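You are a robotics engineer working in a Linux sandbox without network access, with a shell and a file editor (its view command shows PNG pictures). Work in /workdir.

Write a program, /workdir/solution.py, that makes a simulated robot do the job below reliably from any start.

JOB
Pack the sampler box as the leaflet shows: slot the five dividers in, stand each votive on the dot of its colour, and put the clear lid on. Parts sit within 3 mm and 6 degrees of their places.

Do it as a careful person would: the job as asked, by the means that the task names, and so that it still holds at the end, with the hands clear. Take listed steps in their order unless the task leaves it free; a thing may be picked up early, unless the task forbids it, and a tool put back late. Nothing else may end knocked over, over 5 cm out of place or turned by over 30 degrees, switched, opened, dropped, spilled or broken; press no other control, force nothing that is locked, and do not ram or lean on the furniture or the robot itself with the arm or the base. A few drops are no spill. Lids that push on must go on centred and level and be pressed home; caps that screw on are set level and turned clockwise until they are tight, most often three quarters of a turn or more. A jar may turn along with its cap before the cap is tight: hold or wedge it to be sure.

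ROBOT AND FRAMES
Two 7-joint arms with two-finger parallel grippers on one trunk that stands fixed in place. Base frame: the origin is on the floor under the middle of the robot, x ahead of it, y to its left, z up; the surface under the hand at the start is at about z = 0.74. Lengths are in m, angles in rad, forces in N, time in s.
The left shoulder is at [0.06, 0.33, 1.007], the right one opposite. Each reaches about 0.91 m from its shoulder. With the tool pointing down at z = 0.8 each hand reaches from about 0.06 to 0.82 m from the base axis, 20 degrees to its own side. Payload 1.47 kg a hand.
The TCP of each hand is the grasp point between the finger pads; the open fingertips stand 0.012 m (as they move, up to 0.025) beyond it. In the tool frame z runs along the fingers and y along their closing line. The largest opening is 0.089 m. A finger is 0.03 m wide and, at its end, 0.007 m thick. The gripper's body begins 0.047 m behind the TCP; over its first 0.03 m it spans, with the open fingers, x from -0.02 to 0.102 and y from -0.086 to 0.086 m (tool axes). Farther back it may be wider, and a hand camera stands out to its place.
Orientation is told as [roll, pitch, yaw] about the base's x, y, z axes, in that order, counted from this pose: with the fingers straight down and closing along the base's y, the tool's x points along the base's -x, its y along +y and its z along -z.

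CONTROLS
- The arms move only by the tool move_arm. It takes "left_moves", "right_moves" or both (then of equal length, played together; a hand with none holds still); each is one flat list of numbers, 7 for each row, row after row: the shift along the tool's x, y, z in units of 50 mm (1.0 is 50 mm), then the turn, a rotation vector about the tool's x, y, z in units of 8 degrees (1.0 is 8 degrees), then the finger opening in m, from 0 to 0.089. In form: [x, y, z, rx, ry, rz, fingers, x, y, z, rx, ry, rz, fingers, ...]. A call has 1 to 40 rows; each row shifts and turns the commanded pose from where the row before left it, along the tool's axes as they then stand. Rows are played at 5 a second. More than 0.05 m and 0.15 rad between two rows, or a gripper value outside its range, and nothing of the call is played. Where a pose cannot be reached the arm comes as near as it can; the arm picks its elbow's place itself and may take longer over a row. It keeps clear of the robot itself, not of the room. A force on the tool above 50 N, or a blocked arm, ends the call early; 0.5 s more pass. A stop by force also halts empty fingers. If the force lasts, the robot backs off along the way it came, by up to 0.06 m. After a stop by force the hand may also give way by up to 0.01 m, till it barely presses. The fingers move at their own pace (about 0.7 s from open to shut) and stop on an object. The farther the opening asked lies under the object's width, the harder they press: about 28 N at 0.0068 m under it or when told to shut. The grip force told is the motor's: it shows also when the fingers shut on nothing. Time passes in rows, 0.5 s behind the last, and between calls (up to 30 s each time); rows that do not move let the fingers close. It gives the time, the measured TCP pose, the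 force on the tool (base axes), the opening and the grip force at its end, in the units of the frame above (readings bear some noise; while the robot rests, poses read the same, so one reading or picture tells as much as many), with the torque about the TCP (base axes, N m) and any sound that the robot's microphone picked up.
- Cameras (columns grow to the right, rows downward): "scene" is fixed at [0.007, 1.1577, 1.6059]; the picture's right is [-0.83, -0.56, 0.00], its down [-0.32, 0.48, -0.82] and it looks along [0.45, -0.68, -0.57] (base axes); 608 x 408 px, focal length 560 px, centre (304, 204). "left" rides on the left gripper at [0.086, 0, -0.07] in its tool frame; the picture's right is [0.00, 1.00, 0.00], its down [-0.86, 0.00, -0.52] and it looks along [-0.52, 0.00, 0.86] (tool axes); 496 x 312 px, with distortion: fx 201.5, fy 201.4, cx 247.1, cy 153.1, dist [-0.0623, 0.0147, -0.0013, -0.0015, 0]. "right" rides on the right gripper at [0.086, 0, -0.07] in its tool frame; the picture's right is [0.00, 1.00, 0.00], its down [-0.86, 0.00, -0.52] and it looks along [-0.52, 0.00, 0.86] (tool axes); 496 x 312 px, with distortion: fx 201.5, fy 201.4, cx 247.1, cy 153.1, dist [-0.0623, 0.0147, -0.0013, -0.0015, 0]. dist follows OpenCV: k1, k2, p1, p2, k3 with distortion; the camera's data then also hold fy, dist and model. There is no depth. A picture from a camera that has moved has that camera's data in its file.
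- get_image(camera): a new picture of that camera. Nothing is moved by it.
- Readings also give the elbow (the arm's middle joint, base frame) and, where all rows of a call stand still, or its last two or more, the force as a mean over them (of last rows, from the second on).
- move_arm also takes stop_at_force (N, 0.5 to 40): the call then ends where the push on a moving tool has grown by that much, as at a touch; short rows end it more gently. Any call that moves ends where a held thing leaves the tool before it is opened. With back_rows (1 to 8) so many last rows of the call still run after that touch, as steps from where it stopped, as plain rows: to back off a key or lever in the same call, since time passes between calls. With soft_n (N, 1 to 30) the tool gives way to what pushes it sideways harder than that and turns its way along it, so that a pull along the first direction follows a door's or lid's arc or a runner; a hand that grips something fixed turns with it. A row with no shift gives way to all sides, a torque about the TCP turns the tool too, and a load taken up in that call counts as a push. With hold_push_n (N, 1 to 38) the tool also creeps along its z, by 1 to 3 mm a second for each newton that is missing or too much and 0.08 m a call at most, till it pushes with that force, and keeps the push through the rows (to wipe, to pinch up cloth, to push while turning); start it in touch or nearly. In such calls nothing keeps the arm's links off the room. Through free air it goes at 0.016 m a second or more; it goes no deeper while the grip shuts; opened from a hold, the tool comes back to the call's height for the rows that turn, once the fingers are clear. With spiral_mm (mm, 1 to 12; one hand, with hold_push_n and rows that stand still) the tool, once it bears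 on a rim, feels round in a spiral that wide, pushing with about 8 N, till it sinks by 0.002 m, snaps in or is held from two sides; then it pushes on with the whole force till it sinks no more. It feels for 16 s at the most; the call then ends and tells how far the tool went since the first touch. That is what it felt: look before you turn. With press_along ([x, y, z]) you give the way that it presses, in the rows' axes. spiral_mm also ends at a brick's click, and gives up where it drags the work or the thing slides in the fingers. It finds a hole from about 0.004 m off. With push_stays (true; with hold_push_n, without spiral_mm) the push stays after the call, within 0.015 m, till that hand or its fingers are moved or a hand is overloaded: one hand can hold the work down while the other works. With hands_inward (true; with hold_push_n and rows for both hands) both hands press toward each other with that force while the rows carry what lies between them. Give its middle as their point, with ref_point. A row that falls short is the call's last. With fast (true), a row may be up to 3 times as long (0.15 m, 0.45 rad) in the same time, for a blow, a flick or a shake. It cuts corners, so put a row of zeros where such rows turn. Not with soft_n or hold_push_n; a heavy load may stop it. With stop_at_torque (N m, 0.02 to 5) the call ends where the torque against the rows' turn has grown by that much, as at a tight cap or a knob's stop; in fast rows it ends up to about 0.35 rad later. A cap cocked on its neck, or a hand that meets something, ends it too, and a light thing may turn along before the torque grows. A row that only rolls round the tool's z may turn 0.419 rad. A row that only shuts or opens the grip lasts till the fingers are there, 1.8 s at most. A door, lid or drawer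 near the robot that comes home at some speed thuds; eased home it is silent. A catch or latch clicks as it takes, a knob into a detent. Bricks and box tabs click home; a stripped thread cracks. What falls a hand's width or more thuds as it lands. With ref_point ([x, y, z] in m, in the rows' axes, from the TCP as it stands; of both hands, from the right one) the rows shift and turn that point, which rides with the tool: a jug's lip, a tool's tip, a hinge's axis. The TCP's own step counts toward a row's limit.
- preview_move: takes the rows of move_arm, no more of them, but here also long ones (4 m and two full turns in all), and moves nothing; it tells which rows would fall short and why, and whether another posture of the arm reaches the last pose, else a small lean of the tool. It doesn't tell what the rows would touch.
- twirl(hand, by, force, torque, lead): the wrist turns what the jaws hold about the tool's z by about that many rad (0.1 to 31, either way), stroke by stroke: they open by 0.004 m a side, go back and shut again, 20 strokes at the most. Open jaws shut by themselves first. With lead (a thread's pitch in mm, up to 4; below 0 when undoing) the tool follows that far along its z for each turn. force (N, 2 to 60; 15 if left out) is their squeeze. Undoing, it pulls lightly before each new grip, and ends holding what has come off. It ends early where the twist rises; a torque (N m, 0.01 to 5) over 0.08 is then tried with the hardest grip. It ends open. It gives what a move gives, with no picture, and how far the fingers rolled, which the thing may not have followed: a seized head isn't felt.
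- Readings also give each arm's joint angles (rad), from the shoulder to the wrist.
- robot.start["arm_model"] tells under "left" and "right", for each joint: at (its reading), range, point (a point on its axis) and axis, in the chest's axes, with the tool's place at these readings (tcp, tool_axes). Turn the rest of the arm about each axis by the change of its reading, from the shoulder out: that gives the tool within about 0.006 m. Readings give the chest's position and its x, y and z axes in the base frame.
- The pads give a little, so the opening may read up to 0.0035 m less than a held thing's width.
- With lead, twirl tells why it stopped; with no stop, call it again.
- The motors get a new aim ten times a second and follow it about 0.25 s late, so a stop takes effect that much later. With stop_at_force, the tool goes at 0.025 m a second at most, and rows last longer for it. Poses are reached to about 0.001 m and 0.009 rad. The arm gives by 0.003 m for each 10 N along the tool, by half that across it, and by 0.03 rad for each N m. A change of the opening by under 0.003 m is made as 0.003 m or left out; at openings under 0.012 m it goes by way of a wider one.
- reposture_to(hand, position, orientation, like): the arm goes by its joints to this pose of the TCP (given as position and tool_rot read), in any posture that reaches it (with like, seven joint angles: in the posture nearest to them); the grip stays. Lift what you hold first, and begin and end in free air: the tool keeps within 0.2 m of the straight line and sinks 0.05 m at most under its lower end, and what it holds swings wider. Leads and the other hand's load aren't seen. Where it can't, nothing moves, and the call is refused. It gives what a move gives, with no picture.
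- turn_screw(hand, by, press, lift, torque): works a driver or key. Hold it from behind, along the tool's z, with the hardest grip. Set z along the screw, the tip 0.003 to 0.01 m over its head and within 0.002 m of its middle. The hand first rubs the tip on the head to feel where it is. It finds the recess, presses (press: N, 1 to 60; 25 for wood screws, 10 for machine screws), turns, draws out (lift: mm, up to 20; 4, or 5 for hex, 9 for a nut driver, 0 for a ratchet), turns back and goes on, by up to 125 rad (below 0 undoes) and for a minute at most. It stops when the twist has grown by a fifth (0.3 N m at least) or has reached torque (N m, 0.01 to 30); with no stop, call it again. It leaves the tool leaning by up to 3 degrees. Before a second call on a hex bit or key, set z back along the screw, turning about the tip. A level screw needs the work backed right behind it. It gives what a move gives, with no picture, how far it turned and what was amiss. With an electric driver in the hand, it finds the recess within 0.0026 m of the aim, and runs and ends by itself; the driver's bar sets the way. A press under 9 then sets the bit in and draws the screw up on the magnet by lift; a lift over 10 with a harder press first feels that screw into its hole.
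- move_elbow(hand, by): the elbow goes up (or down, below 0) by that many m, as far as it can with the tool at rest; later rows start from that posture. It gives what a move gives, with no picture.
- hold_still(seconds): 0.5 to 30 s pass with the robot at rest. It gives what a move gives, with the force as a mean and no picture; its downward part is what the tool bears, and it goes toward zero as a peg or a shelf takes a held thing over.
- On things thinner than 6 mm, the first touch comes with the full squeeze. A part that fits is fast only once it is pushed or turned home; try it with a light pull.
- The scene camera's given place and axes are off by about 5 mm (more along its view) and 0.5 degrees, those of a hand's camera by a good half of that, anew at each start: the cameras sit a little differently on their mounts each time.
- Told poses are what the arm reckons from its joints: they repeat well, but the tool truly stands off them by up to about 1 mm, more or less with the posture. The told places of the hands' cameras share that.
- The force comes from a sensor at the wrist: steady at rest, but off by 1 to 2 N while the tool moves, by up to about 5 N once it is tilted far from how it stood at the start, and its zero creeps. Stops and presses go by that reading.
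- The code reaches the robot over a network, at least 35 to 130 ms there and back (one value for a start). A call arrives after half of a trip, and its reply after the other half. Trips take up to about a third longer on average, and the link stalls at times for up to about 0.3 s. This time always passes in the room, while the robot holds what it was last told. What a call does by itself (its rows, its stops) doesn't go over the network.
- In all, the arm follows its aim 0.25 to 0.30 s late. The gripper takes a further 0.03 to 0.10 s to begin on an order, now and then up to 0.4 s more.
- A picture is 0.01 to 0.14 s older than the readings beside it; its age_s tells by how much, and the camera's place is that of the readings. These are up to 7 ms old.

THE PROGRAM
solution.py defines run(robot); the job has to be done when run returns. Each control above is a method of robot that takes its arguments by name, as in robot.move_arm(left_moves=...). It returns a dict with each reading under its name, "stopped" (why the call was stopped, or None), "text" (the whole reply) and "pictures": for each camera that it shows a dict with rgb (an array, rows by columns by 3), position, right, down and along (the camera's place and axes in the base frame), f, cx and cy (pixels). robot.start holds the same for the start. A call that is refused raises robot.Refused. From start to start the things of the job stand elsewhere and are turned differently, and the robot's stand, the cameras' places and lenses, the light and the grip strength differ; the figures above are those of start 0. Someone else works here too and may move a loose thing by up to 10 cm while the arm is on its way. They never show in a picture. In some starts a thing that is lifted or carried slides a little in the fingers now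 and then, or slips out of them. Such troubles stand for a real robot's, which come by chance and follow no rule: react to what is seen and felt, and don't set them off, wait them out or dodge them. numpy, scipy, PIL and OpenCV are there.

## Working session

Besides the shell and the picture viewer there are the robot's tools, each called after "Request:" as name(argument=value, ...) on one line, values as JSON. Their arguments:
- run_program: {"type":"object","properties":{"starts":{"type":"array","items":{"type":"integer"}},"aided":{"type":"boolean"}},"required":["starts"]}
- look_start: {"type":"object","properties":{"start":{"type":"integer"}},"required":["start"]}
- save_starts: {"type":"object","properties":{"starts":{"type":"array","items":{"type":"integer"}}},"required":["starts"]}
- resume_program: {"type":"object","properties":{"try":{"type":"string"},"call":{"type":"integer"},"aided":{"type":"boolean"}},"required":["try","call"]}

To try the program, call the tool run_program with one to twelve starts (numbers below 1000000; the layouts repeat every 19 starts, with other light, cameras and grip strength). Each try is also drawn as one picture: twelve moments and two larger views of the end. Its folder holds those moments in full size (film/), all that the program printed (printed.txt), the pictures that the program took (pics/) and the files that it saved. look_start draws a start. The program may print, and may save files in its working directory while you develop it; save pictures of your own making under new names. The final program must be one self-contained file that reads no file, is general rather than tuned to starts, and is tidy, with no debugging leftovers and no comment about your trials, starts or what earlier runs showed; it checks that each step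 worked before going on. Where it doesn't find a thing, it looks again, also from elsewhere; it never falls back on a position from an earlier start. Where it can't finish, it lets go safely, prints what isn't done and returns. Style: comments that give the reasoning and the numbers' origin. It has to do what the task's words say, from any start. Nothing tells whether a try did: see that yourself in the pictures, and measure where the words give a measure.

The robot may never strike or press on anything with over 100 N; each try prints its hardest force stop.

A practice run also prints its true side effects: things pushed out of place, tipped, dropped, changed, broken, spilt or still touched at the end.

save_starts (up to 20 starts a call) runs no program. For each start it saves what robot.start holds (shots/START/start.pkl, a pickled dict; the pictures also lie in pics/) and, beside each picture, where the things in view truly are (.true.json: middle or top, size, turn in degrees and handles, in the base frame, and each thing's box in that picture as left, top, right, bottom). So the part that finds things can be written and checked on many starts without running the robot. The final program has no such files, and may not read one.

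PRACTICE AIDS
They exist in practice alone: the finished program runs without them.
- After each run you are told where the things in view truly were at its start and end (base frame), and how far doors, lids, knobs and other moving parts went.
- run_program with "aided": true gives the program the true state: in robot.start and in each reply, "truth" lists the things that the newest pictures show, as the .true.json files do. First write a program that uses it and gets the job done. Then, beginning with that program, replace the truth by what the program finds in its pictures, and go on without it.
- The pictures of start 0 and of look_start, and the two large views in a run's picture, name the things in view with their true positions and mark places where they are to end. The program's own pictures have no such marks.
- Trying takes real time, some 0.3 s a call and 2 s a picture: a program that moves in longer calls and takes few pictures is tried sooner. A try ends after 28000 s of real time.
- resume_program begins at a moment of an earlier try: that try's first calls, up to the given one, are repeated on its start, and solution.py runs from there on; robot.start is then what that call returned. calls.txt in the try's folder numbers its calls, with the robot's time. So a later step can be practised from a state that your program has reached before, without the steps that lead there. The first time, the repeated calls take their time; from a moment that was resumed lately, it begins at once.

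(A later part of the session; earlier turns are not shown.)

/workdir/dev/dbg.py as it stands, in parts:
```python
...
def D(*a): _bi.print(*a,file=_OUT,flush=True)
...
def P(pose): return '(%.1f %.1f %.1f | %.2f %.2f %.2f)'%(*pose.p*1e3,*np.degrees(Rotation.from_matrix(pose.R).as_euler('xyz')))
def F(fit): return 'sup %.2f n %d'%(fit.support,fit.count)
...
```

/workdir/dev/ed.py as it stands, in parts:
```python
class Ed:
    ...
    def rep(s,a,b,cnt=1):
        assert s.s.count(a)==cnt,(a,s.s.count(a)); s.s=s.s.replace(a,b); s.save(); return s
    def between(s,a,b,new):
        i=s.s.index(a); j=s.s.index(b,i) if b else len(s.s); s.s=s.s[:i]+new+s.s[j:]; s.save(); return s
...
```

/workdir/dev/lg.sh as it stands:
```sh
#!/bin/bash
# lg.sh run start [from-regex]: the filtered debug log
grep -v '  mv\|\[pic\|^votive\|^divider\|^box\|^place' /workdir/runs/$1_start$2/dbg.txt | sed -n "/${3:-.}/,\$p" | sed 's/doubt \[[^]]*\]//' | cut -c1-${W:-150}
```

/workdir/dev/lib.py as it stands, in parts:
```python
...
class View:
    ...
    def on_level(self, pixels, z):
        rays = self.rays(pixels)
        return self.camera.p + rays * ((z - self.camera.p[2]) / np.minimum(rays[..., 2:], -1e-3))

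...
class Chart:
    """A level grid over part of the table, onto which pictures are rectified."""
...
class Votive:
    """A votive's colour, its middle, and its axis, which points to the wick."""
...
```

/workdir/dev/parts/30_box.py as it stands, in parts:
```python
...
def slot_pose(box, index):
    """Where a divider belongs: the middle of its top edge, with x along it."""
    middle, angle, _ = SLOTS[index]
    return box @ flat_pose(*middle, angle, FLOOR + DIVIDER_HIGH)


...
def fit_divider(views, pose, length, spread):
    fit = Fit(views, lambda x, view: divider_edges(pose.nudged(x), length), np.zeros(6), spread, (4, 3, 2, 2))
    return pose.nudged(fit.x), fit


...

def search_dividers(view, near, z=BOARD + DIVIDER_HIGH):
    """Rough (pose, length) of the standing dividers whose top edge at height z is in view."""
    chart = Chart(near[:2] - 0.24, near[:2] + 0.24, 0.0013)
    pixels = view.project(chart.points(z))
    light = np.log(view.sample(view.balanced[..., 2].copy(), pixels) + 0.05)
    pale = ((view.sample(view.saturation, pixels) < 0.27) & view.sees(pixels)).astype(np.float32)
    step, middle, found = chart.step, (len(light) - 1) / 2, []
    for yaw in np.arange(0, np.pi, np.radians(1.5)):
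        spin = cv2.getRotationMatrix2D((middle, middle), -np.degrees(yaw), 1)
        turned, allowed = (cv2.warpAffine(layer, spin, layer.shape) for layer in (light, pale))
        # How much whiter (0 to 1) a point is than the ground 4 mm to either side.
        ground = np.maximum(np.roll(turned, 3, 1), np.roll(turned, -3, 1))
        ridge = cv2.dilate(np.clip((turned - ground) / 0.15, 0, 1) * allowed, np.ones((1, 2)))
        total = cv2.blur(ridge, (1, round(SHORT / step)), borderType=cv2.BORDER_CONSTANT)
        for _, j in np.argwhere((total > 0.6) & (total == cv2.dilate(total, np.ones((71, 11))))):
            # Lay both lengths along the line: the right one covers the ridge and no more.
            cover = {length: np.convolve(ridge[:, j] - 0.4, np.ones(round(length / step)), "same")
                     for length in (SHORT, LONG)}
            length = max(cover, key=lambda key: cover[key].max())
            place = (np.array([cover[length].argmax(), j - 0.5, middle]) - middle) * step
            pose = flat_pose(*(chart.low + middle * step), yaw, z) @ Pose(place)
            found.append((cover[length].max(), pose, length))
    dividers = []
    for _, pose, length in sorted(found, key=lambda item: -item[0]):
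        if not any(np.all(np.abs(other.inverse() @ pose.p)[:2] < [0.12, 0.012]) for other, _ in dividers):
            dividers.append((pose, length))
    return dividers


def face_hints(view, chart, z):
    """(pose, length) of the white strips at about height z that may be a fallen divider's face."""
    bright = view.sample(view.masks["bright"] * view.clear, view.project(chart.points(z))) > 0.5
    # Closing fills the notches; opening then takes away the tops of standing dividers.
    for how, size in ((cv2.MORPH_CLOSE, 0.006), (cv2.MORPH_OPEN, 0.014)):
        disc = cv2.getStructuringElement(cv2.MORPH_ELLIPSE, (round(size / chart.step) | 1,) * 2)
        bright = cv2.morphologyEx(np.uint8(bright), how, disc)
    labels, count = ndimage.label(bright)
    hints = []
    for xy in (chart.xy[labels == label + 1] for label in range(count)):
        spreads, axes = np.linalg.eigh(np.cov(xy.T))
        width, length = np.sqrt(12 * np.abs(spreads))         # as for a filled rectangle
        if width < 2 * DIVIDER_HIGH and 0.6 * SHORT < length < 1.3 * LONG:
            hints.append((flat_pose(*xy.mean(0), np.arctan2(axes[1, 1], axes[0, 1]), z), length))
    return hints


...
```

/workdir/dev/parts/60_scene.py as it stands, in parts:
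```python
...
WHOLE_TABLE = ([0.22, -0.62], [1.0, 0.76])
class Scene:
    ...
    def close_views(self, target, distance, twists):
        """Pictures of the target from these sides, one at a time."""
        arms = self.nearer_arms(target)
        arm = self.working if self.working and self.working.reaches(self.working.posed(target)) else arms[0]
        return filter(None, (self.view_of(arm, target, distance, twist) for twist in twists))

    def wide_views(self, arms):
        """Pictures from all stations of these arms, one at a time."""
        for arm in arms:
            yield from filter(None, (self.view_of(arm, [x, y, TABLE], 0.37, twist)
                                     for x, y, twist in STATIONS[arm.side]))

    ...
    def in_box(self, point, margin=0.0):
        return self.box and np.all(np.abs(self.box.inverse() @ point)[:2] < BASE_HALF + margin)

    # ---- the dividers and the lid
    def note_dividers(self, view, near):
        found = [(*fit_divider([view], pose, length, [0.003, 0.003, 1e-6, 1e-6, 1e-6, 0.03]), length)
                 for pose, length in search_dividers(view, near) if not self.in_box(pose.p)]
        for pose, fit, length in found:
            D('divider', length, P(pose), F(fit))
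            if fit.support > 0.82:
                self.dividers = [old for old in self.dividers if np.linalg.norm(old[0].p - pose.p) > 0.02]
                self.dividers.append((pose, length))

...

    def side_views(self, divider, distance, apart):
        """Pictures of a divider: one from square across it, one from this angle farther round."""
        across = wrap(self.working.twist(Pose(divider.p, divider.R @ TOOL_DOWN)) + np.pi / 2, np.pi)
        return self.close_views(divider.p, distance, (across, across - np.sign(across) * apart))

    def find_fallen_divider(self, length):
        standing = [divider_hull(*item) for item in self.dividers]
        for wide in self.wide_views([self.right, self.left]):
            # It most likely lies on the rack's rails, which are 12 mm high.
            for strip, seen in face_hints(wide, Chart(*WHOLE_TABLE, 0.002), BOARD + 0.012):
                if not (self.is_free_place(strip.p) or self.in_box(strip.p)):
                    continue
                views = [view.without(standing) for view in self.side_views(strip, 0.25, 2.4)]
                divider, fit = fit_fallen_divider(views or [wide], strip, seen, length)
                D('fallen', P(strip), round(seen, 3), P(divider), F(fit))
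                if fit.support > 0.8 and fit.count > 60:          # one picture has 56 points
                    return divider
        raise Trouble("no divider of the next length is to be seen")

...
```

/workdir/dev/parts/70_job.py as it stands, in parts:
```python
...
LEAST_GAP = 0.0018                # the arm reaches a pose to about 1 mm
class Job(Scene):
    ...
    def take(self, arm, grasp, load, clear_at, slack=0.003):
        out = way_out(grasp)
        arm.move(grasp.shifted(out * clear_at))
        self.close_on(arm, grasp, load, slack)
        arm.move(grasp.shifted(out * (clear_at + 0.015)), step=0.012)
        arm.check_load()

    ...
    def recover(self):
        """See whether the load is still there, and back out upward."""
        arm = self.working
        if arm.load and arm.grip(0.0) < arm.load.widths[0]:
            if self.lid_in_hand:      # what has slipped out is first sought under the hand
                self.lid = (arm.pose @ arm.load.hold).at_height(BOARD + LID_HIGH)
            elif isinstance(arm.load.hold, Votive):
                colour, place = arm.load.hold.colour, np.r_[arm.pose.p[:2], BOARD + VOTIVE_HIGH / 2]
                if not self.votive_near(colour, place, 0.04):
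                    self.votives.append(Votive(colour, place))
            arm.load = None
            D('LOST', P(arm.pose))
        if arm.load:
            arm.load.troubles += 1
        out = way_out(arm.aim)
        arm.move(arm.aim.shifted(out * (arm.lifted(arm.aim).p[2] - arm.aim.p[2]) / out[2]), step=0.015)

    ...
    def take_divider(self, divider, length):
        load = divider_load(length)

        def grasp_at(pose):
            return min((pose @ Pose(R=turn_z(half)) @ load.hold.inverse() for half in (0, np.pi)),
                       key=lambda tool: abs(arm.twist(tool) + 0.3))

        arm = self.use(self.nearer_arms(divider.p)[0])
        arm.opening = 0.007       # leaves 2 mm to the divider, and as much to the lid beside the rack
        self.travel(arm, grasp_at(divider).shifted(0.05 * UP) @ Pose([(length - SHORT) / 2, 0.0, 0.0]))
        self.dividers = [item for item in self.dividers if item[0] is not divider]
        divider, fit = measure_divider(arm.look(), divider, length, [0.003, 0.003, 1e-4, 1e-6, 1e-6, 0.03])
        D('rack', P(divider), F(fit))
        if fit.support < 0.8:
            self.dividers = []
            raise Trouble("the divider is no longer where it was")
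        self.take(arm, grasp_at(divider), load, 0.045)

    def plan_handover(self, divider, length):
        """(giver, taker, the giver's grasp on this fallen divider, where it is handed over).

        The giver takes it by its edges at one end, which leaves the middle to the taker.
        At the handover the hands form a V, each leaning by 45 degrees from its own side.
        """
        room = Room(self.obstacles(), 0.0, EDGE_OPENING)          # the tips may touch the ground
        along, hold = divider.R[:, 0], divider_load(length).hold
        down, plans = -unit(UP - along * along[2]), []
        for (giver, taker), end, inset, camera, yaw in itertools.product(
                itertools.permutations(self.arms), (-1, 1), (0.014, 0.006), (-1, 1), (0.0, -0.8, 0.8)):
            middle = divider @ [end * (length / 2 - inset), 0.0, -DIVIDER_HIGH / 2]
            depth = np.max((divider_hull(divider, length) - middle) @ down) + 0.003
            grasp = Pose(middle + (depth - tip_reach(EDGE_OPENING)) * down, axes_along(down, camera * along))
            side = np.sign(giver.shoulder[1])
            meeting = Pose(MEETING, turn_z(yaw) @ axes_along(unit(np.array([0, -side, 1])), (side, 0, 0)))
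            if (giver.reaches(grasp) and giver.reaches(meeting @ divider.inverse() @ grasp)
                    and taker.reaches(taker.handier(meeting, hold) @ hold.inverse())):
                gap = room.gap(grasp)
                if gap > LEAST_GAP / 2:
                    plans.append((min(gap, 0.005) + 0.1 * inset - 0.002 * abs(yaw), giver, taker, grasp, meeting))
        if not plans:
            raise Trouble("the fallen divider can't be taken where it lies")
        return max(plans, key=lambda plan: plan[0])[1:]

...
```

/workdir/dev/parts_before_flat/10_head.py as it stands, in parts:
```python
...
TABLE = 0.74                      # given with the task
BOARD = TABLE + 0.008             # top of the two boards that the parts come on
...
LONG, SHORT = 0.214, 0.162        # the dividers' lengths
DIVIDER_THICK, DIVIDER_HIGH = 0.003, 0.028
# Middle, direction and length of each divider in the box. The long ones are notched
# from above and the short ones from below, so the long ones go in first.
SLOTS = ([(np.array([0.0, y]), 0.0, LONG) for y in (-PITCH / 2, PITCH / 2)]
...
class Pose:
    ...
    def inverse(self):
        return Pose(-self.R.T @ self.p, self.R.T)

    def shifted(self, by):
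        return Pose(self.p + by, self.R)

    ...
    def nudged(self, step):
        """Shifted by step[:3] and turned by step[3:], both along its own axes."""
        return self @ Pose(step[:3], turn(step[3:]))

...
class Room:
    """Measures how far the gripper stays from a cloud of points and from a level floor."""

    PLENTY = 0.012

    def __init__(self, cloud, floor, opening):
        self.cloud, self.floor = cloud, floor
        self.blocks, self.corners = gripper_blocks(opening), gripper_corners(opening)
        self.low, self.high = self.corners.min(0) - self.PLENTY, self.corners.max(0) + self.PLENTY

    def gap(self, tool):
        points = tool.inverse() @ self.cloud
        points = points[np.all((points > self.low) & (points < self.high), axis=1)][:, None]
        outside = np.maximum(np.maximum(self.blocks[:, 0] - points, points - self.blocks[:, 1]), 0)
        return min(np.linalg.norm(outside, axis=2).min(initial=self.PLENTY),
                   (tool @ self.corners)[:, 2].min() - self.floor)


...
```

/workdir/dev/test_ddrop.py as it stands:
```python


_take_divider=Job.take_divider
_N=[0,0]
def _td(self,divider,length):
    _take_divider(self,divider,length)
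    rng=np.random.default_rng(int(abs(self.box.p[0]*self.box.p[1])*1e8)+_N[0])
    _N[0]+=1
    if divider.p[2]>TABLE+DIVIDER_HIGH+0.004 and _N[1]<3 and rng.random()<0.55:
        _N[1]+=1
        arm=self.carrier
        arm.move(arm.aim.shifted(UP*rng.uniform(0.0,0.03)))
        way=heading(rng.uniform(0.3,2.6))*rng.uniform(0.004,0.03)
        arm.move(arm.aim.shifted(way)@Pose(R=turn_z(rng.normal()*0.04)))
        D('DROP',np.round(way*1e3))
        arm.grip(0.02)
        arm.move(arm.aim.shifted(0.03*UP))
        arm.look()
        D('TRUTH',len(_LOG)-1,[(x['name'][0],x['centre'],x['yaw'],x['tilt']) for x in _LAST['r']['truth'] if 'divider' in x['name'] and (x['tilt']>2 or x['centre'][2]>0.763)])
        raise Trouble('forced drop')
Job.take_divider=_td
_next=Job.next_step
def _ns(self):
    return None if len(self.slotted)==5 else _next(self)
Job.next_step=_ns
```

```bash
cd /workdir/dev; for s in 0 1 2; do echo "=== $s"; W=170 ./lg.sh 029 $s 'DROP' | grep -v 'elbow\|^lid\|^held' | head -42; done
```

```text
=== 0
DROP [-11.  21.   0.]
TRUTH 16 [('l', [0.577, -0.152, 0.774], -92.0, 0)]
PRINT slot in divider 1: forced drop
LOST (576.4 -149.0 902.3 | -179.89 -9.51 -91.82)
rack (618.9 -172.2 776.0 | -0.00 -0.00 90.11) sup 0.97 n 124
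DROP [-19.  18.   0.]
TRUTH 18 [('l', [0.601, -0.154, 0.774], -92.0, 0), ('l', [0.577, -0.152, 0.774], -92.0, 0)]
PRINT slot in divider 1: forced drop
LOST (600.3 -151.4 882.0 | -179.83 -9.22 -91.71)
rack (600.6 -157.6 776.0 | -0.00 -0.00 88.36) sup 0.80 n 103
inserted (-0.5 -1.0 2.2 | 0.11 -0.60 0.07) [-0.1, -0.6, 1.4] [0.19, 0.02, -0.01]
seat (1.7 -0.4 10.7 | -0.03 -6.29 0.60) sup 0.79 n 101
seat (2.0 -0.5 10.1 | -0.02 -5.62 0.48) sup 0.97 n 118
PRINT slot in divider 1: the divider does not sit in its slot
rack (600.2 99.4 785.1 | 0.00 -5.62 96.79) sup 0.84 n 74
DROP [ 2. 14.  0.]
TRUTH 27 [('l', [0.602, 0.116, 0.776], -82.0, 8), ('l', [0.577, -0.152, 0.774], -92.0, 0)]
PRINT slot in divider 1: forced drop
LOST (601.9 114.4 914.6 | 180.00 -3.55 -82.20)
rack (576.9 -155.4 776.0 | 0.00 -0.00 88.22) sup 0.81 n 104
inserted (0.2 -4.3 24.9 | -0.91 0.13 0.05) [0.7, 0.4, 1.3] [-0.05, 0.06, 0.01]
inserted (0.2 -5.2 24.1 | -1.42 0.13 -0.15) [0.3, -0.1, 1.9] [-0.03, -0.03, 0.0]
PRINT slot in divider 1: the divider did not go home
inserted (0.4 -0.4 10.8 | -0.12 0.56 -0.16) [-0.1, 0.6, 0.5] [-0.1, 0.01, 0.0]
PRINT slot in divider 1: the divider did not go home
rack (578.2 -153.8 776.0 | -0.00 -0.00 88.66) sup 0.76 n 56
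PRINT slot in divider 1: the divider is no longer where it was
rack (577.9 -153.5 776.0 | -0.00 0.00 88.53) sup 0.78 n 80
PRINT slot in divider 1: the divider is no longer where it was
rack (577.7 -153.9 776.0 | -0.00 0.00 88.38) sup 0.81 n 104
inserted (1.0 -0.1 13.3 | 0.17 -0.31 0.26) [-0.5, 0.0, 0.3] [-0.02, -0.07, -0.02]
PRINT slot in divider 1: the divider did not go home
rack (576.8 -153.2 776.0 | -0.00 -0.00 88.64) sup 0.80 n 72
inserted (0.6 -0.6 2.3 | -0.29 -0.65 0.06) [0.3, -0.4, 1.4] [0.1, 0.02, -0.03]
seat (1.1 0.1 4.6 | -0.00 -1.20 0.13) sup 0.38 n 48
seat (1.5 0.4 10.6 | -0.00 -5.96 0.08) sup 0.98 n 121
PRINT slot in divider 1: the divider does not sit in its slot
rack (599.1 98.8 785.6 | 0.02 -5.96 96.40) sup 0.78 n 100
PRINT slot in divider 1: the divider is no longer where it was
fallen (244.4 -272.0 760.0 | 0.00 0.00 75.42) 0.105 (245.6 -213.3 767.2 | 63.10 -2.70 -110.70) sup 0.27 n 15
fallen (617.9 102.8 760.0 | 0.00 0.00 93.83) 0.149 (635.7 65.7 755.1 | 99.19 -7.99 96.33) sup 0.66 n 74
fallen (610.3 149.3 760.0 | 0.00 0.00 96.03) 0.257 (599.5 125.1 760.8 | 92.55 1.72 -82.97) sup 0.75 n 78
=== 1
DROP [1. 7. 0.]
TRUTH 16 [('l', [0.621, -0.321, 0.762], -92.0, 5), ('l', [0.601, -0.314, 0.761], -91.0, 90)]
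PRINT slot in divider 1: forced drop
LOST (591.4 -310.0 892.6 | -179.20 -9.11 -95.20)
rack (622.8 -320.7 776.1 | -0.00 -0.00 88.38) sup 0.98 n 125
PRINT slot in divider 1: the fingers met something on the way down
rack (622.6 -320.9 776.1 | -0.00 -0.00 88.42) sup 0.95 n 121
PRINT slot in divider 1: the fingers met something on the way down
rack (622.5 -320.8 776.1 | -0.00 -0.00 88.41) sup 0.92 n 97
inserted (0.1 -0.3 -0.2 | -0.00 -0.33 0.02) [-0.2, 0.1, 0.7] [-0.01, -0.04, 0.01]
seat (-0.5 -0.6 -0.0 | 0.00 -0.16 -0.08) sup 0.96 n 123
fallen (244.3 -211.8 760.0 | 0.00 0.00 76.64) 0.112 (244.9 -162.4 768.1 | 106.09 -6.44 83.72) sup 0.37 n 19
fallen (554.8 294.8 760.0 | 0.00 0.00 119.07) 0.1 (587.7 256.1 744.8 | 128.21 1.36 123.95) sup 0.29 n 28
fallen (601.4 -285.4 760.0 | 0.00 0.00 88.17) 0.161 (616.2 -314.8 761.7 | 91.38 -0.33 88.69) sup 0.97 n 92
PRINT slot in divider 2: the fallen divider can't be taken where it lies
fallen (798.4 221.4 760.0 | 0.00 0.00 72.47) 0.114 (766.7 175.3 766.1 | 147.95 -15.69 -104.00) sup 0.38 n 38
fallen (556.0 292.0 760.0 | 0.00 0.00 119.23) 0.098 (580.0 258.7 768.0 | 165.34 0.26 -54.37) sup 0.39 n 37
fallen (601.4 -285.3 760.0 | 0.00 0.00 87.85) 0.162 (616.1 -314.7 761.4 | 91.31 -0.34 88.72) sup 0.97 n 92
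PRINT slot in divider 2: the fallen divider can't be taken where it lies
fallen (555.9 292.5 760.0 | 0.00 0.00 119.62) 0.101 (569.7 248.3 753.5 | 75.04 -3.07 -58.35) sup 0.32 n 30
fallen (601.5 -284.1 760.0 | 0.00 0.00 88.27) 0.159 (616.2 -314.6 762.0 | 91.08 -0.41 88.71) sup 0.97 n 92
PRINT slot in divider 2: the fallen divider can't be taken where it lies
fallen (795.6 219.7 760.0 | 0.00 0.00 75.34) 0.114 (778.0 170.2 784.8 | 36.13 0.68 -104.52) sup 0.41 n 40
fallen (601.5 -284.2 760.0 | 0.00 0.00 87.98) 0.159 (616.1 -314.2 761.7 | 88.61 0.36 88.69) sup 0.93 n 104
PRINT slot in divider 2: the fallen divider can't be taken where it lies
fallen (795.4 219.5 760.0 | 0.00 0.00 75.78) 0.114 (798.6 162.1 766.7 | 22.71 -3.04 87.43) sup 0.44 n 42
fallen (555.5 293.3 760.0 | 0.00 0.00 118.24) 0.098 (584.9 226.5 769.4 | 78.60 17.22 -62.82) sup 0.39 n 36
fallen (601.4 -285.8 760.0 | 0.00 0.00 88.29) 0.162 (616.1 -314.2 761.6 | 91.01 -0.01 88.82) sup 0.97 n 92
PRINT slot in divider 2: the fallen divider can't be taken where it lies
fallen (555.4 292.8 760.0 | 0.00 0.00 119.78) 0.101 (570.3 253.2 750.0 | 100.82 -0.16 116.36) sup 0.36 n 40
fallen (601.0 -284.3 760.0 | 0.00 0.00 88.17) 0.161 (616.1 -314.5 761.9 | 90.65 -0.23 88.75) sup 0.96 n 91
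PRINT slot in divider 2: the fallen divider can't be taken where it lies
fallen (795.5 219.9 760.0 | 0.00 0.00 75.67) 0.113 (799.0 161.3 764.3 | 28.50 -0.48 89.94) sup 0.63 n 60
fallen (554.7 295.5 760.0 | 0.00 0.00 120.19) 0.101 (602.9 212.2 717.3 | 136.50 12.84 -61.95) sup 0.35 n 31
fallen (601.1 -285.8 760.0 | 0.00 0.00 88.11) 0.164 (616.0 -314.6 761.8 | 91.31 -0.49 88.68) sup 0.97 n 92
PRINT slot in divider 2: the fallen divider can't be taken where it lies
fallen (554.6 295.0 760.0 | 0.00 0.00 120.51) 0.103 (610.9 237.8 780.8 | 44.85 -18.07 121.54) sup 0.35 n 32
fallen (601.3 -285.1 760.0 | 0.00 0.00 88.32) 0.161 (616.2 -314.6 761.8 | 91.02 -0.39 88.70) sup 0.97 n 92
PRINT slot in divider 2: the fallen divider can't be taken where it lies
fallen (794.1 218.5 760.0 | 0.00 0.00 77.16) 0.114 (799.3 161.3 764.1 | 29.15 -0.60 89.95) sup 0.60 n 57
fallen (555.6 293.6 760.0 | 0.00 0.00 119.69) 0.102 (568.7 254.5 748.1 | 84.18 4.53 119.03) sup 0.26 n 29
fallen (601.1 -285.6 760.0 | 0.00 0.00 88.20) 0.162 (616.2 -314.5 761.7 | 92.14 -0.40 88.72) sup 0.97 n 92
=== 2
DROP [9. 4. 0.]
TRUTH 28 [('l', [0.645, -0.32, 0.774], -86.0, 0)]
PRINT slot in divider 2: forced drop
LOST (644.2 -318.0 881.6 | 179.48 -9.40 -85.69)
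rack (644.2 -323.3 776.0 | -0.00 0.00 94.43) sup 0.72 n 81
PRINT slot in divider 2: the divider is no longer where it was
rack (643.9 -320.8 776.0 | -0.00 -0.00 94.47) sup 0.70 n 82
PRINT slot in divider 2: the divider is no longer where it was
rack (644.9 -331.6 776.0 | -0.00 -0.00 94.47) sup 0.68 n 83
PRINT slot in divider 2: the divider is no longer where it was
rack (643.6 -316.1 776.0 | -0.00 -0.00 94.50) sup 0.81 n 83
DROP [-9. 17.  0.]
TRUTH 54 [('l', [0.636, -0.306, 0.771], -89.0, 7)]
PRINT slot in divider 2: forced drop
LOST (634.6 -297.1 894.0 | -179.48 -9.00 -87.87)
rack (636.1 -305.0 776.0 | -0.00 -0.00 91.33) sup 0.74 n 90
PRINT slot in divider 2: the divider is no longer where it was
rack (636.1 -304.9 776.0 | -0.00 -0.00 91.32) sup 0.73 n 89
PRINT slot in divider 2: the divider is no longer where it was
rack (636.2 -305.3 776.0 | -0.00 -0.00 91.29) sup 0.74 n 81
PRINT slot in divider 2: the divider is no longer where it was
rack (636.2 -305.7 776.0 | -0.00 0.00 91.28) sup 0.70 n 86
PRINT slot in divider 2: the divider is no longer where it was
rack (636.0 -305.0 776.0 | -0.00 -0.00 91.35) sup 0.71 n 91
PRINT slot in divider 2: the divider is no longer where it was
rack (636.0 -305.7 776.0 | -0.00 -0.00 91.33) sup 0.74 n 90
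PRINT slot in divider 2: the divider is no longer where it was
rack (636.2 -304.7 776.0 | -0.00 -0.00 91.31) sup 0.77 n 91
PRINT slot in divider 2: the divider is no longer where it was
PRINT Not finished: could not slot in divider 2. Dividers in: 1 of 5; votives on their dots: 0 of 12; lid not on.
cpu 45.33128451100001
```

```bash
cd /workdir/dev; grep -n 'search_dividers\|note_dividers' parts/*; grep -h '^rack' ../runs/02[47]_start*/dbg.txt | grep -o 'sup [0-9.]*' | sort | uniq -c | xargs; grep -h '^divider' ../runs/02[47]_start*/dbg.txt | grep -o 'sup [0-9.]*' | sort | uniq -c | xargs
python3 - <<'E'
from ed import Ed
e=Ed('10_head.py')
e.rep('''        outside = np.maximum(np.maximum(self.blocks[:, 0] - points, points - self.blocks[:, 1]), 0)
        return min(np.linalg.norm(outside, axis=2).min(initial=self.PLENTY),
                   (tool @ self.corners)[:, 2].min() - self.floor)''',
'''        beyond = np.maximum(self.blocks[:, 0] - points, points - self.blocks[:, 1])
        gaps = np.linalg.norm(np.maximum(beyond, 0), axis=2) + np.minimum(beyond.max(2), 0)
        return min(gaps.min(initial=self.PLENTY), (tool @ self.corners)[:, 2].min() - self.floor)''')
e.rep('''    """Measures how far the gripper stays from a cloud of points and from a level floor."""''',
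'''    """Measures the gripper's gap to a cloud of points and a level floor; below 0 they overlap."""''')
e.rep('''DIVIDER_THICK, DIVIDER_HIGH = 0.003, 0.028
''','''DIVIDER_THICK, DIVIDER_HIGH = 0.003, 0.028
RAIL_HIGH = 0.012                 # they come standing in two slotted rails
''')
e=Ed('30_box.py')
e.rep('''def search_dividers(view, near, z=BOARD + DIVIDER_HIGH):
    """Rough (pose, length) of the standing dividers whose top edge at height z is in view."""
    chart = Chart(near[:2] - 0.24, near[:2] + 0.24, 0.0013)
''','''def search_dividers(view, near):
    """Rough (pose, length) of the standing dividers in view, taken to be as high as in the rack."""
    chart, z = Chart(near[:2] - 0.24, near[:2] + 0.24, 0.0013), BOARD + DIVIDER_HIGH
''')
e.rep('''def face_hints(''','''def fit_standing_divider(views, eye, pose, length):
    """Fit a divider seen from eye. It is in the rack unless another stand explains clearly more.

    One that has slipped may stand on the rails, with one end in a slot, or on the table.
    """
    racked = fit_divider(views, pose, length, [0.003, 0.003, 1e-6, 1e-6, 1e-6, 0.03])
    toward_eye = (eye - pose.p) / (eye - pose.p)[2]
    stands = (pose.shifted(rise * toward_eye).nudged([0, 0, 0, 0, slope, 0]) for rise, slope in
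              ((RAIL_HIGH, 0.0), (0.009, -0.11), (0.009, 0.11), (TABLE - BOARD, 0.0)))
    other = max((fit_divider(views, stand, length, [0.004, 0.004, 0.004, 1e-6, 0.05, 0.03])
                 for stand in stands), key=lambda pair: pair[1].count)
    D('   stand', P(racked[0]), F(racked[1]), P(other[0]), F(other[1]))
    return other if other[1].support > racked[1].support + 0.1 else racked


def face_hints(''')
e=Ed('60_scene.py')
e.between('    def note_dividers','    def side_views','''    def loose_dividers(self, view, near):
        """The hints of standing dividers in this view, but for those that are slotted in."""
        slots = [slot_pose(self.box, index).inverse() for index in self.slotted]
        return [(pose, length) for pose, length in search_dividers(view, near)
                if not (self.in_box(pose.p) and any(abs((slot @ pose.p)[1]) < 0.008 for slot in slots))]

    def note_dividers(self, near):
        """One picture along the rack's slots tells the dividers' places, one across them their heights."""
        views = list(self.close_views(near, 0.28, (-1.57, 0.0)))
        self.dividers = []
        for view in views:
            for hint, length in self.loose_dividers(view, near):
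                pose, fit = fit_standing_divider(views, view.camera.p, hint, length)
                D('divider', length, P(pose), F(fit))
                if fit.support > 0.75 and all(abs((old.inverse() @ pose.p)[1]) > 0.004 for old, _ in self.dividers):
                    self.dividers.append((pose, length))

    def find_divider(self, length):
        """A standing loose divider of this length, or None.

        First comes one that is stuck in the box, then one that stands higher than the
        others, then the farthest from the lid.
        """
        search = self.wide_views([self.right, self.left])
        while not any(size == length for _, size in self.dividers):
            wide = next(search, None)
            if wide is None:
                return None
            if hints := self.loose_dividers(wide, wide.on_level(wide.centre, BOARD)):
                self.note_dividers(np.median([pose.p for pose, _ in hints], axis=0))
        return min((pose for pose, size in self.dividers if size == length),
                   key=lambda pose: (not self.in_box(pose.p), pose.p[0] - 20 * pose.p[2]))

''')
e.rep('''            # It most likely lies on the rack's rails, which are 12 mm high.
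            for strip, seen in face_hints(wide, Chart(*WHOLE_TABLE, 0.002), BOARD + 0.012):''',
'''            for strip, seen in face_hints(wide, Chart(*WHOLE_TABLE, 0.002), BOARD + RAIL_HIGH):''')
e=Ed('70_job.py')
e.rep('''                    self.votives.append(Votive(colour, place))
            arm.load = None''','''                    self.votives.append(Votive(colour, place))
            else:
                self.dividers = []
            arm.load = None''')
e.rep('''        self.take(arm, grasp_at(divider), load, 0.045)
''','''        self.take(arm, grasp_at(divider), load, 0.045, 0.005)     # a fallen one may lie beside it
''')
e.rep('''                if gap > LEAST_GAP / 2:
                    plans.append((min(gap, 0.005)''','''                if gap > -0.003:      # the blocks round the fingers' links are that generous
                    plans.append((min(gap, 0.005)''')
E
./build.sh dev/dbg.py dev/test_ddrop.py
```

```text
parts/30_box.py:136:def search_dividers(view, near, z=BOARD + DIVIDER_HIGH):
parts/60_scene.py:175:    def note_dividers(self, view, near):
parts/60_scene.py:177:                 for pose, length in search_dividers(view, near) if not self.in_box(pose.p)]
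parts/60_scene.py:189:                hints = [pose.p for pose, _ in search_dividers(wide, near) if not self.in_box(pose.p)]
parts/60_scene.py:199:            self.note_dividers(*look)
1 sup 0.81 2 sup 0.83 2 sup 0.85 3 sup 0.88 2 sup 0.90 2 sup 0.91 1 sup 0.92 2 sup 0.93 3 sup 0.94 6 sup 0.95 6 sup 0.96 4 sup 0.97 7 sup 0.98 8 sup 0.99 34 sup 1.00
1 sup 0.73 1 sup 0.91 1 sup 0.92 6 sup 0.93 5 sup 0.94 32 sup 0.95 1 sup 0.96 38 sup 0.97 41 sup 0.98 66 sup 0.99 246 sup 1.00
```

Request:
run_program(starts=[0,1,2], aided=true)

```text
start 0: the program ran to its end; ended at 1863 s after 773 calls; force stops 11, the hardest at 76 N; side effects: none; picture: runs/030_start0/film.png
truly, at the start (base frame, m): sampler box middle [0.575, 0.094, 0.757], turned -83.0 degrees; long divider middle [0.619, -0.173, 0.762], turned -90.0 degrees; long divider middle [0.588, -0.173, 0.762], turned -90.0 degrees; short divider middle [0.557, -0.173, 0.762], turned -90.0 degrees; short divider middle [0.526, -0.173, 0.762], turned -90.0 degrees; short divider middle [0.495, -0.173, 0.762], turned -90.0 degrees; votive middle [0.577, 0.42, 0.773], turned -90.0 degrees; votive middle [0.644, 0.286, 0.773], turned -90.0 degrees; votive middle [0.51, 0.353, 0.773], turned -90.0 degrees; votive middle [0.644, 0.42, 0.773], turned -90.0 degrees; votive middle [0.742, 0.265, 0.773], turned -10.0 degrees; votive middle [0.577, 0.353, 0.773], turned -90.0 degrees; votive middle [0.806, 0.451, 0.765], turned 96.0 degrees; votive middle [0.51, 0.286, 0.773], turned -90.0 degrees; votive middle [0.644, 0.353, 0.773], turned -90.0 degrees; votive middle [0.51, 0.42, 0.773], turned -90.0 degrees
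truly, at the end (base frame, m): sampler box middle [0.575, 0.094, 0.757], turned -83.0 degrees; long divider middle [0.642, -0.153, 0.815], turned -89.0 degrees; long divider middle [0.601, 0.097, 0.761], turned -84.0 degrees; short divider middle [0.557, -0.173, 0.762], turned -90.0 degrees; short divider middle [0.526, -0.173, 0.762], turned -90.0 degrees; short divider middle [0.495, -0.173, 0.762], turned -90.0 degrees; votive middle [0.577, 0.42, 0.773], turned -90.0 degrees; votive middle [0.644, 0.286, 0.773], turned -90.0 degrees; votive middle [0.51, 0.353, 0.773], turned -90.0 degrees; votive middle [0.644, 0.42, 0.773], turned -90.0 degrees; votive middle [0.742, 0.265, 0.773], turned -10.0 degrees; votive middle [0.577, 0.353, 0.773], turned -90.0 degrees; votive middle [0.806, 0.451, 0.765], turned 96.0 degrees; votive middle [0.51, 0.286, 0.773], turned -90.0 degrees; votive middle [0.644, 0.353, 0.773], turned -90.0 degrees; votive middle [0.51, 0.42, 0.773], turned -90.0 degrees
rced drop
slot in divider 2: the right arm: stopped in row 14 (right hand): the force on the tool passed its limit at 76 N (the readings are from after the stop); the commanded pose is now the measured one
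slot in divider 2: the left arm: stopped in row 13 (right hand): the force on the tool passed its limit at 54 N (the readings are from after the stop) (hand on the other arm); the commanded pose is now the measured one
slot in divider 2: the left arm: stopped in row 13 (left hand): the force on the tool passed its limit at 57 N (the readings are from after the stop) (hand on the other arm); the commanded pose is now the measured one
slot in divider 2: the left arm: stopped in row 12 (left hand): the force on the tool passed its limit at 56 N (the readings are from after the stop) (hand on the other arm); the commanded pose is now the measured one
slot in divider 2: the left arm: stopped in row 13 (left hand): the force on the tool passed its limit at 56 N (the readings are from after the stop) (hand on the other arm); the commanded pose is now the measured one
slot in divider 2: the left arm: stopped in row 13 (right hand): the force on the tool passed its limit at 56 N (the readings are from after the stop) (hand on the other arm); the commanded pose is now the measured one
slot in divider 2: the left arm: stopped in row 13 (right hand): the force on the tool passed its limit at 53 N (the readings are from after the stop) (hand on the other arm); the commanded pose is now the measured one
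slot in divider 2: the left arm: stopped in row 13 (right hand): the force on the tool passed its limit at 55 N (the readings are from after the stop) (hand on the other arm); the commanded pose is now the measured one
slot in divider 2: the left arm: stopped in row 13 (right hand): the force on the tool passed its limit at 56 N (the readings are from after the stop) (hand on the other arm); the commanded pose is now the measured one
slot in divider 2: the left arm: stopped in row 13 (left hand): the force on the tool passed its limit at 57 N (the readings are from after the stop) (hand on the other arm); the commanded pose is now the measured one
slot in divider 2: the left arm: stopped in row 12 (right hand): the force on the tool passed its limit at 55 N (the readings are from after the stop) (hand on the other arm); the commanded pose is now the measured one
Not finished: could not slot in divider 2. Dividers in: 1 of 5; votives on their dots: 0 of 12; lid not on.

start 1: the program ran to its end; ended at 800 s after 315 calls; force stops 0; side effects: none; picture: runs/030_start1/film.png
truly, at the start (base frame, m): sampler box middle [0.512, -0.029, 0.757], turned -89.0 degrees; long divider middle [0.62, -0.321, 0.762], turned -92.0 degrees; long divider middle [0.589, -0.32, 0.762], turned -92.0 degrees; short divider middle [0.558, -0.319, 0.762], turned -92.0 degrees; short divider middle [0.527, -0.318, 0.762], turned -92.0 degrees; short divider middle [0.496, -0.317, 0.762], turned -92.0 degrees; votive middle [0.576, 0.27, 0.773], turned -90.0 degrees; votive middle [0.643, 0.136, 0.773], turned -90.0 degrees; votive middle [0.509, 0.203, 0.773], turned -90.0 degrees; votive middle [0.643, 0.27, 0.773], turned -90.0 degrees; votive middle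 [0.728, 0.161, 0.773], turned 20.0 degrees; votive middle [0.576, 0.203, 0.773], turned -90.0 degrees; votive middle [0.704, 0.367, 0.765], turned -161.0 degrees; votive middle [0.509, 0.136, 0.773], turned -90.0 degrees; votive middle [0.643, 0.203, 0.773], turned -90.0 degrees; votive middle [0.509, 0.27, 0.773], turned -90.0 degrees
truly, at the end (base frame, m): sampler box middle [0.512, -0.029, 0.757], turned -89.0 degrees; long divider middle [0.636, -0.315, 0.774], turned -91.0 degrees; long divider middle [0.577, -0.302, 0.761], turned -92.0 degrees; short divider middle [0.558, -0.319, 0.762], turned -92.0 degrees; short divider middle [0.527, -0.318, 0.762], turned -92.0 degrees; short divider middle [0.496, -0.317, 0.762], turned -92.0 degrees; votive middle [0.576, 0.27, 0.773], turned -90.0 degrees; votive middle [0.643, 0.136, 0.773], turned -90.0 degrees; votive middle [0.509, 0.203, 0.773], turned -90.0 degrees; votive middle [0.643, 0.27, 0.773], turned -90.0 degrees; votive middle [0.728, 0.161, 0.773], turned 20.0 degrees; votive middle [0.576, 0.203, 0.773], turned -90.0 degrees; votive middle [0.704, 0.367, 0.765], turned -161.0 degrees; votive middle [0.509, 0.136, 0.773], turned -90.0 degrees; votive middle [0.643, 0.203, 0.773], turned -90.0 degrees; votive middle [0.509, 0.27, 0.773], turned -90.0 degrees
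slot in divider 1: forced drop
slot in divider 1: forced drop
slot in divider 1: the fingers met something on the way down
slot in divider 1: the fingers met something on the way down
slot in divider 1: the fingers met something on the way down
slot in divider 1: the fingers met something on the way down
slot in divider 1: the fingers met something on the way down
slot in divider 1: the fingers met something on the way down
slot in divider 1: the fingers met something on the way down
slot in divider 1: the fingers met something on the way down
slot in divider 1: the fingers met something on the way down
slot in divider 1: the fingers met something on the way down
Not finished: could not slot in divider 1. Dividers in: 0 of 5; votives on their dots: 0 of 12; lid not on.

start 2: the program ran to its end; ended at 642 s after 279 calls; force stops 0; side effects: none; picture: runs/030_start2/film.png
truly, at the start (base frame, m): sampler box middle [0.586, -0.048, 0.757], turned 175.0 degrees; long divider middle [0.669, -0.323, 0.762], turned -90.0 degrees; long divider middle [0.638, -0.323, 0.762], turned -90.0 degrees; short divider middle [0.607, -0.323, 0.762], turned -90.0 degrees; short divider middle [0.576, -0.323, 0.762], turned -90.0 degrees; short divider middle [0.545, -0.323, 0.762], turned -90.0 degrees; votive middle [0.627, 0.27, 0.773], turned -90.0 degrees; votive middle [0.819, 0.199, 0.769], turned -85.0 degrees; votive middle [0.56, 0.203, 0.773], turned -90.0 degrees; votive middle [0.694, 0.27, 0.773], turned -90.0 degrees; votive middle [0.776, 0.125, 0.773], turned 42.0 degrees; votive middle [0.627, 0.203, 0.773], turned -90.0 degrees; votive middle [0.779, 0.263, 0.773], turned 100.0 degrees; votive middle [0.56, 0.136, 0.773], turned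 -90.0 degrees; votive middle [0.694, 0.203, 0.773], turned -90.0 degrees; votive middle [0.56, 0.27, 0.773], turned -90.0 degrees
truly, at the end (base frame, m): sampler box middle [0.585, -0.049, 0.757], turned 175.0 degrees; long divider middle [0.587, -0.023, 0.761], turned -5.0 degrees; long divider middle [0.582, -0.075, 0.761], turned 175.0 degrees; short divider middle [0.533, -0.045, 0.761], turned 85.0 degrees; short divider middle [0.585, -0.049, 0.761], turned 85.0 degrees; short divider middle [0.637, -0.053, 0.761], turned 85.0 degrees; votive middle [0.627, 0.27, 0.773], turned -90.0 degrees; votive middle [0.819, 0.199, 0.769], turned -85.0 degrees; votive middle [0.56, 0.203, 0.773], turned -90.0 degrees; votive middle [0.694, 0.27, 0.773], turned -90.0 degrees; votive middle [0.776, 0.125, 0.773], turned 42.0 degrees; votive middle [0.627, 0.203, 0.773], turned -90.0 degrees; votive middle [0.779, 0.263, 0.773], turned 100.0 degrees; votive middle [0.56, 0.136, 0.773], turned -90.0 degrees; votive middle [0.694, 0.203, 0.773], turned -90.0 degrees; votive middle [0.56, 0.27, 0.773], turned -90.0 degrees
slot in divider 1: forced drop
slot in divider 1: forced drop
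slot in divider 1: forced drop
The box is packed and closed.
```

```bash
cd /workdir/dev; for s in 0 1 2; do echo "=== $s"; W=170 ./lg.sh 030 $s 'DROP' | grep -v 'elbow\|^lid\|^held\|  stand' | head -30; done; grep -n -m1 -A14 '^handover' ../runs/030_start0/dbg.txt | cut -c1-230
```

```text
=== 0
DROP [ 9. 15.  0.]
TRUTH 17 [('l', [0.597, -0.158, 0.774], -93.0, 0)]
PRINT slot in divider 1: forced drop
LOST (597.6 -154.9 878.8 | -179.31 -9.17 -93.03)
rack (597.0 -157.5 787.4 | 0.00 -0.22 86.80) sup 0.92 n 113
inserted (-0.1 -1.0 1.2 | -0.17 -0.06 -0.14) [0.2, -0.4, 0.0] [0.06, 0.04, 0.01]
seat (-0.5 -0.5 0.3 | 0.00 -0.07 -0.06) sup 0.97 n 124
rack (618.5 -171.8 775.4 | 0.00 -0.15 89.74) sup 0.86 n 100
DROP [23. 19.  0.]
TRUTH 26 [('l', [0.642, -0.153, 0.815], -89.0, 0)]
PRINT slot in divider 2: forced drop
LOST (642.0 -150.4 881.9 | 179.83 -8.82 -89.07)
fallen (242.4 -265.0 760.0 | 0.00 0.00 81.30) 0.114 (218.7 -211.7 782.4 | 32.66 4.43 -94.71) sup 0.45 n 24
PRINT slot in divider 2: the right arm: stopped in row 14 (right hand): the force on the tool passed its limit at 76 N (the readings are from after the stop); the command
PRINT slot in divider 2: the left arm: stopped in row 13 (right hand): the force on the tool passed its limit at 54 N (the readings are from after the stop) (hand on the 
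PRINT slot in divider 2: the left arm: stopped in row 13 (left hand): the force on the tool passed its limit at 57 N (the readings are from after the stop) (hand on the o
PRINT slot in divider 2: the left arm: stopped in row 12 (left hand): the force on the tool passed its limit at 56 N (the readings are from after the stop) (hand on the o
PRINT slot in divider 2: the left arm: stopped in row 13 (left hand): the force on the tool passed its limit at 56 N (the readings are from after the stop) (hand on the o
PRINT slot in divider 2: the left arm: stopped in row 13 (right hand): the force on the tool passed its limit at 56 N (the readings are from after the stop) (hand on the 
PRINT slot in divider 2: the left arm: stopped in row 13 (right hand): the force on the tool passed its limit at 53 N (the readings are from after the stop) (hand on the 
PRINT slot in divider 2: the left arm: stopped in row 13 (right hand): the force on the tool passed its limit at 55 N (the readings are from after the stop) (hand on the 
PRINT slot in divider 2: the left arm: stopped in row 13 (right hand): the force on the tool passed its limit at 56 N (the readings are from after the stop) (hand on the 
PRINT slot in divider 2: the left arm: stopped in row 13 (left hand): the force on the tool passed its limit at 57 N (the readings are from after the stop) (hand on the o
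PRINT slot in divider 2: the left arm: stopped in row 12 (right hand): the force on the tool passed its limit at 55 N (the readings are from after the stop) (hand on the 
PRINT Not finished: could not slot in divider 2. Dividers in: 1 of 5; votives on their dots: 0 of 12; lid not on.
cpu 312.561712953
=== 1
DROP [ 2. 17.  0.]
TRUTH 17 [('l', [0.577, -0.302, 0.761], -92.0, 90)]
PRINT slot in divider 1: forced drop
LOST (591.6 -300.6 897.1 | -180.00 -9.11 -91.31)
rack (620.8 -320.6 776.1 | -0.00 -0.00 88.55) sup 1.00 n 122
DROP [15.  5.  0.]
TRUTH 23 [('l', [0.637, -0.315, 0.774], -91.0, 2), ('l', [0.577, -0.302, 0.761], -92.0, 90)]
PRINT slot in divider 1: forced drop
LOST (636.0 -313.3 885.7 | 179.89 -9.34 -91.08)
rack (637.0 -315.6 787.9 | -0.00 -0.25 89.15) sup 0.84 n 108
PRINT slot in divider 1: the fingers met something on the way down
rack (637.1 -315.6 788.3 | -0.00 -0.32 89.06) sup 0.97 n 124
PRINT slot in divider 1: the fingers met something on the way down
rack (637.2 -315.9 788.0 | -0.00 -0.50 89.02) sup 0.96 n 123
PRINT slot in divider 1: the fingers met something on the way down
rack (637.2 -315.8 787.7 | 0.00 -0.20 89.05) sup 0.94 n 120
PRINT slot in divider 1: the fingers met something on the way down
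rack (637.0 -315.6 787.7 | -0.00 -0.51 89.13) sup 0.90 n 115
PRINT slot in divider 1: the fingers met something on the way down
rack (637.3 -315.6 788.0 | -0.00 -0.06 89.04) sup 0.95 n 121
PRINT slot in divider 1: the fingers met something on the way down
rack (637.2 -315.7 788.3 | 0.00 -0.32 89.11) sup 0.97 n 124
PRINT slot in divider 1: the fingers met something on the way down
rack (637.2 -315.5 787.8 | -0.00 -0.44 89.03) sup 0.96 n 118
PRINT slot in divider 1: the fingers met something on the way down
rack (637.3 -315.6 787.7 | -0.00 -0.25 89.00) sup 0.94 n 117
PRINT slot in divider 1: the fingers met something on the way down
rack (636.6 -315.4 787.7 | 0.00 0.02 89.08) sup 0.96 n 123
PRINT slot in divider 1: the fingers met something on the way down
PRINT Not finished: could not slot in divider 1. Dividers in: 0 of 5; votives on their dots: 0 of 12; lid not on.
=== 2
DROP [13.  7.  0.]
TRUTH 17 [('l', [0.65, -0.316, 0.774], -89.0, 0)]
PRINT slot in divider 1: forced drop
LOST (649.9 -314.4 887.8 | 180.00 -9.11 -88.79)
rack (649.4 -316.0 787.9 | 0.00 0.04 91.81) sup 0.96 n 123
DROP [-3.  3.  0.]
TRUTH 22 [('l', [0.647, -0.313, 0.774], -83.0, 0)]
PRINT slot in divider 1: forced drop
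LOST (647.3 -310.4 908.5 | 179.08 -9.22 -83.00)
rack (645.3 -313.2 787.6 | 0.00 -0.12 97.48) sup 0.96 n 108
DROP [15. 12.  0.]
TRUTH 27 [('l', [0.644, -0.302, 0.761], -88.0, 90)]
PRINT slot in divider 1: forced drop
LOST (660.2 -298.1 914.7 | -179.31 -9.28 -86.49)
rack (667.4 -323.5 776.0 | -0.00 -0.00 90.63) sup 0.98 n 125
inserted (0.1 0.3 -0.0 | -0.39 0.12 -0.04) [0.1, -0.5, 2.1] [0.08, 0.07, -0.01]
seat (0.3 0.1 0.2 | 0.00 -0.29 -0.12) sup 0.98 n 125
fallen (645.8 -305.6 760.0 | 0.00 0.00 93.27) 0.216 (628.0 -303.3 761.8 | 89.42 -0.15 -86.77) sup 0.96 n 108
handover right (636.7 -209.6 781.6 | 180.00 0.15 93.23) (420.0 0.0 900.0 | 45.00 0.00 180.00)
rack (369.5 48.9 768.0 | -0.00 0.00 -89.85) sup 0.95 n 122
inserted (0.1 -0.3 0.1 | -0.11 -0.02 0.10) [0.2, -0.1, 0.8] [0.02, -0.04, -0.02]
seat (0.4 -0.0 -0.2 | -0.00 -0.06 0.14) sup 1.00 n 128
rack (542.2 -324.0 776.0 | 0.00 -0.00 90.79) sup 0.99 n 75
inserted (0.1 -0.6 0.9 | -0.11 -0.08 -0.02) [-0.3, -0.3, 0.9] [0.01, -0.01, 0.01]
seat (0.4 0.5 -0.5 | 0.00 0.25 0.04) sup 1.00 n 88
rack (572.8 -324.0 776.0 | 0.00 -0.00 90.82) sup 1.00 n 76
inserted (-0.2 -0.3 -0.2 | -0.00 -0.02 -0.27) [0.0, -0.1, 0.9] [-0.02, -0.01, 0.01]
seat (0.2 -0.0 -0.5 | 0.00 -0.37 -0.02) sup 1.00 n 88
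rack (602.9 -324.3 776.0 | 0.00 -0.00 90.96) sup 0.99 n 82
inserted (-0.2 -0.4 0.2 | 0.28 0.16 0.14) [-0.2, -0.5, 1.4] [0.08, -0.01, 0.0]
```

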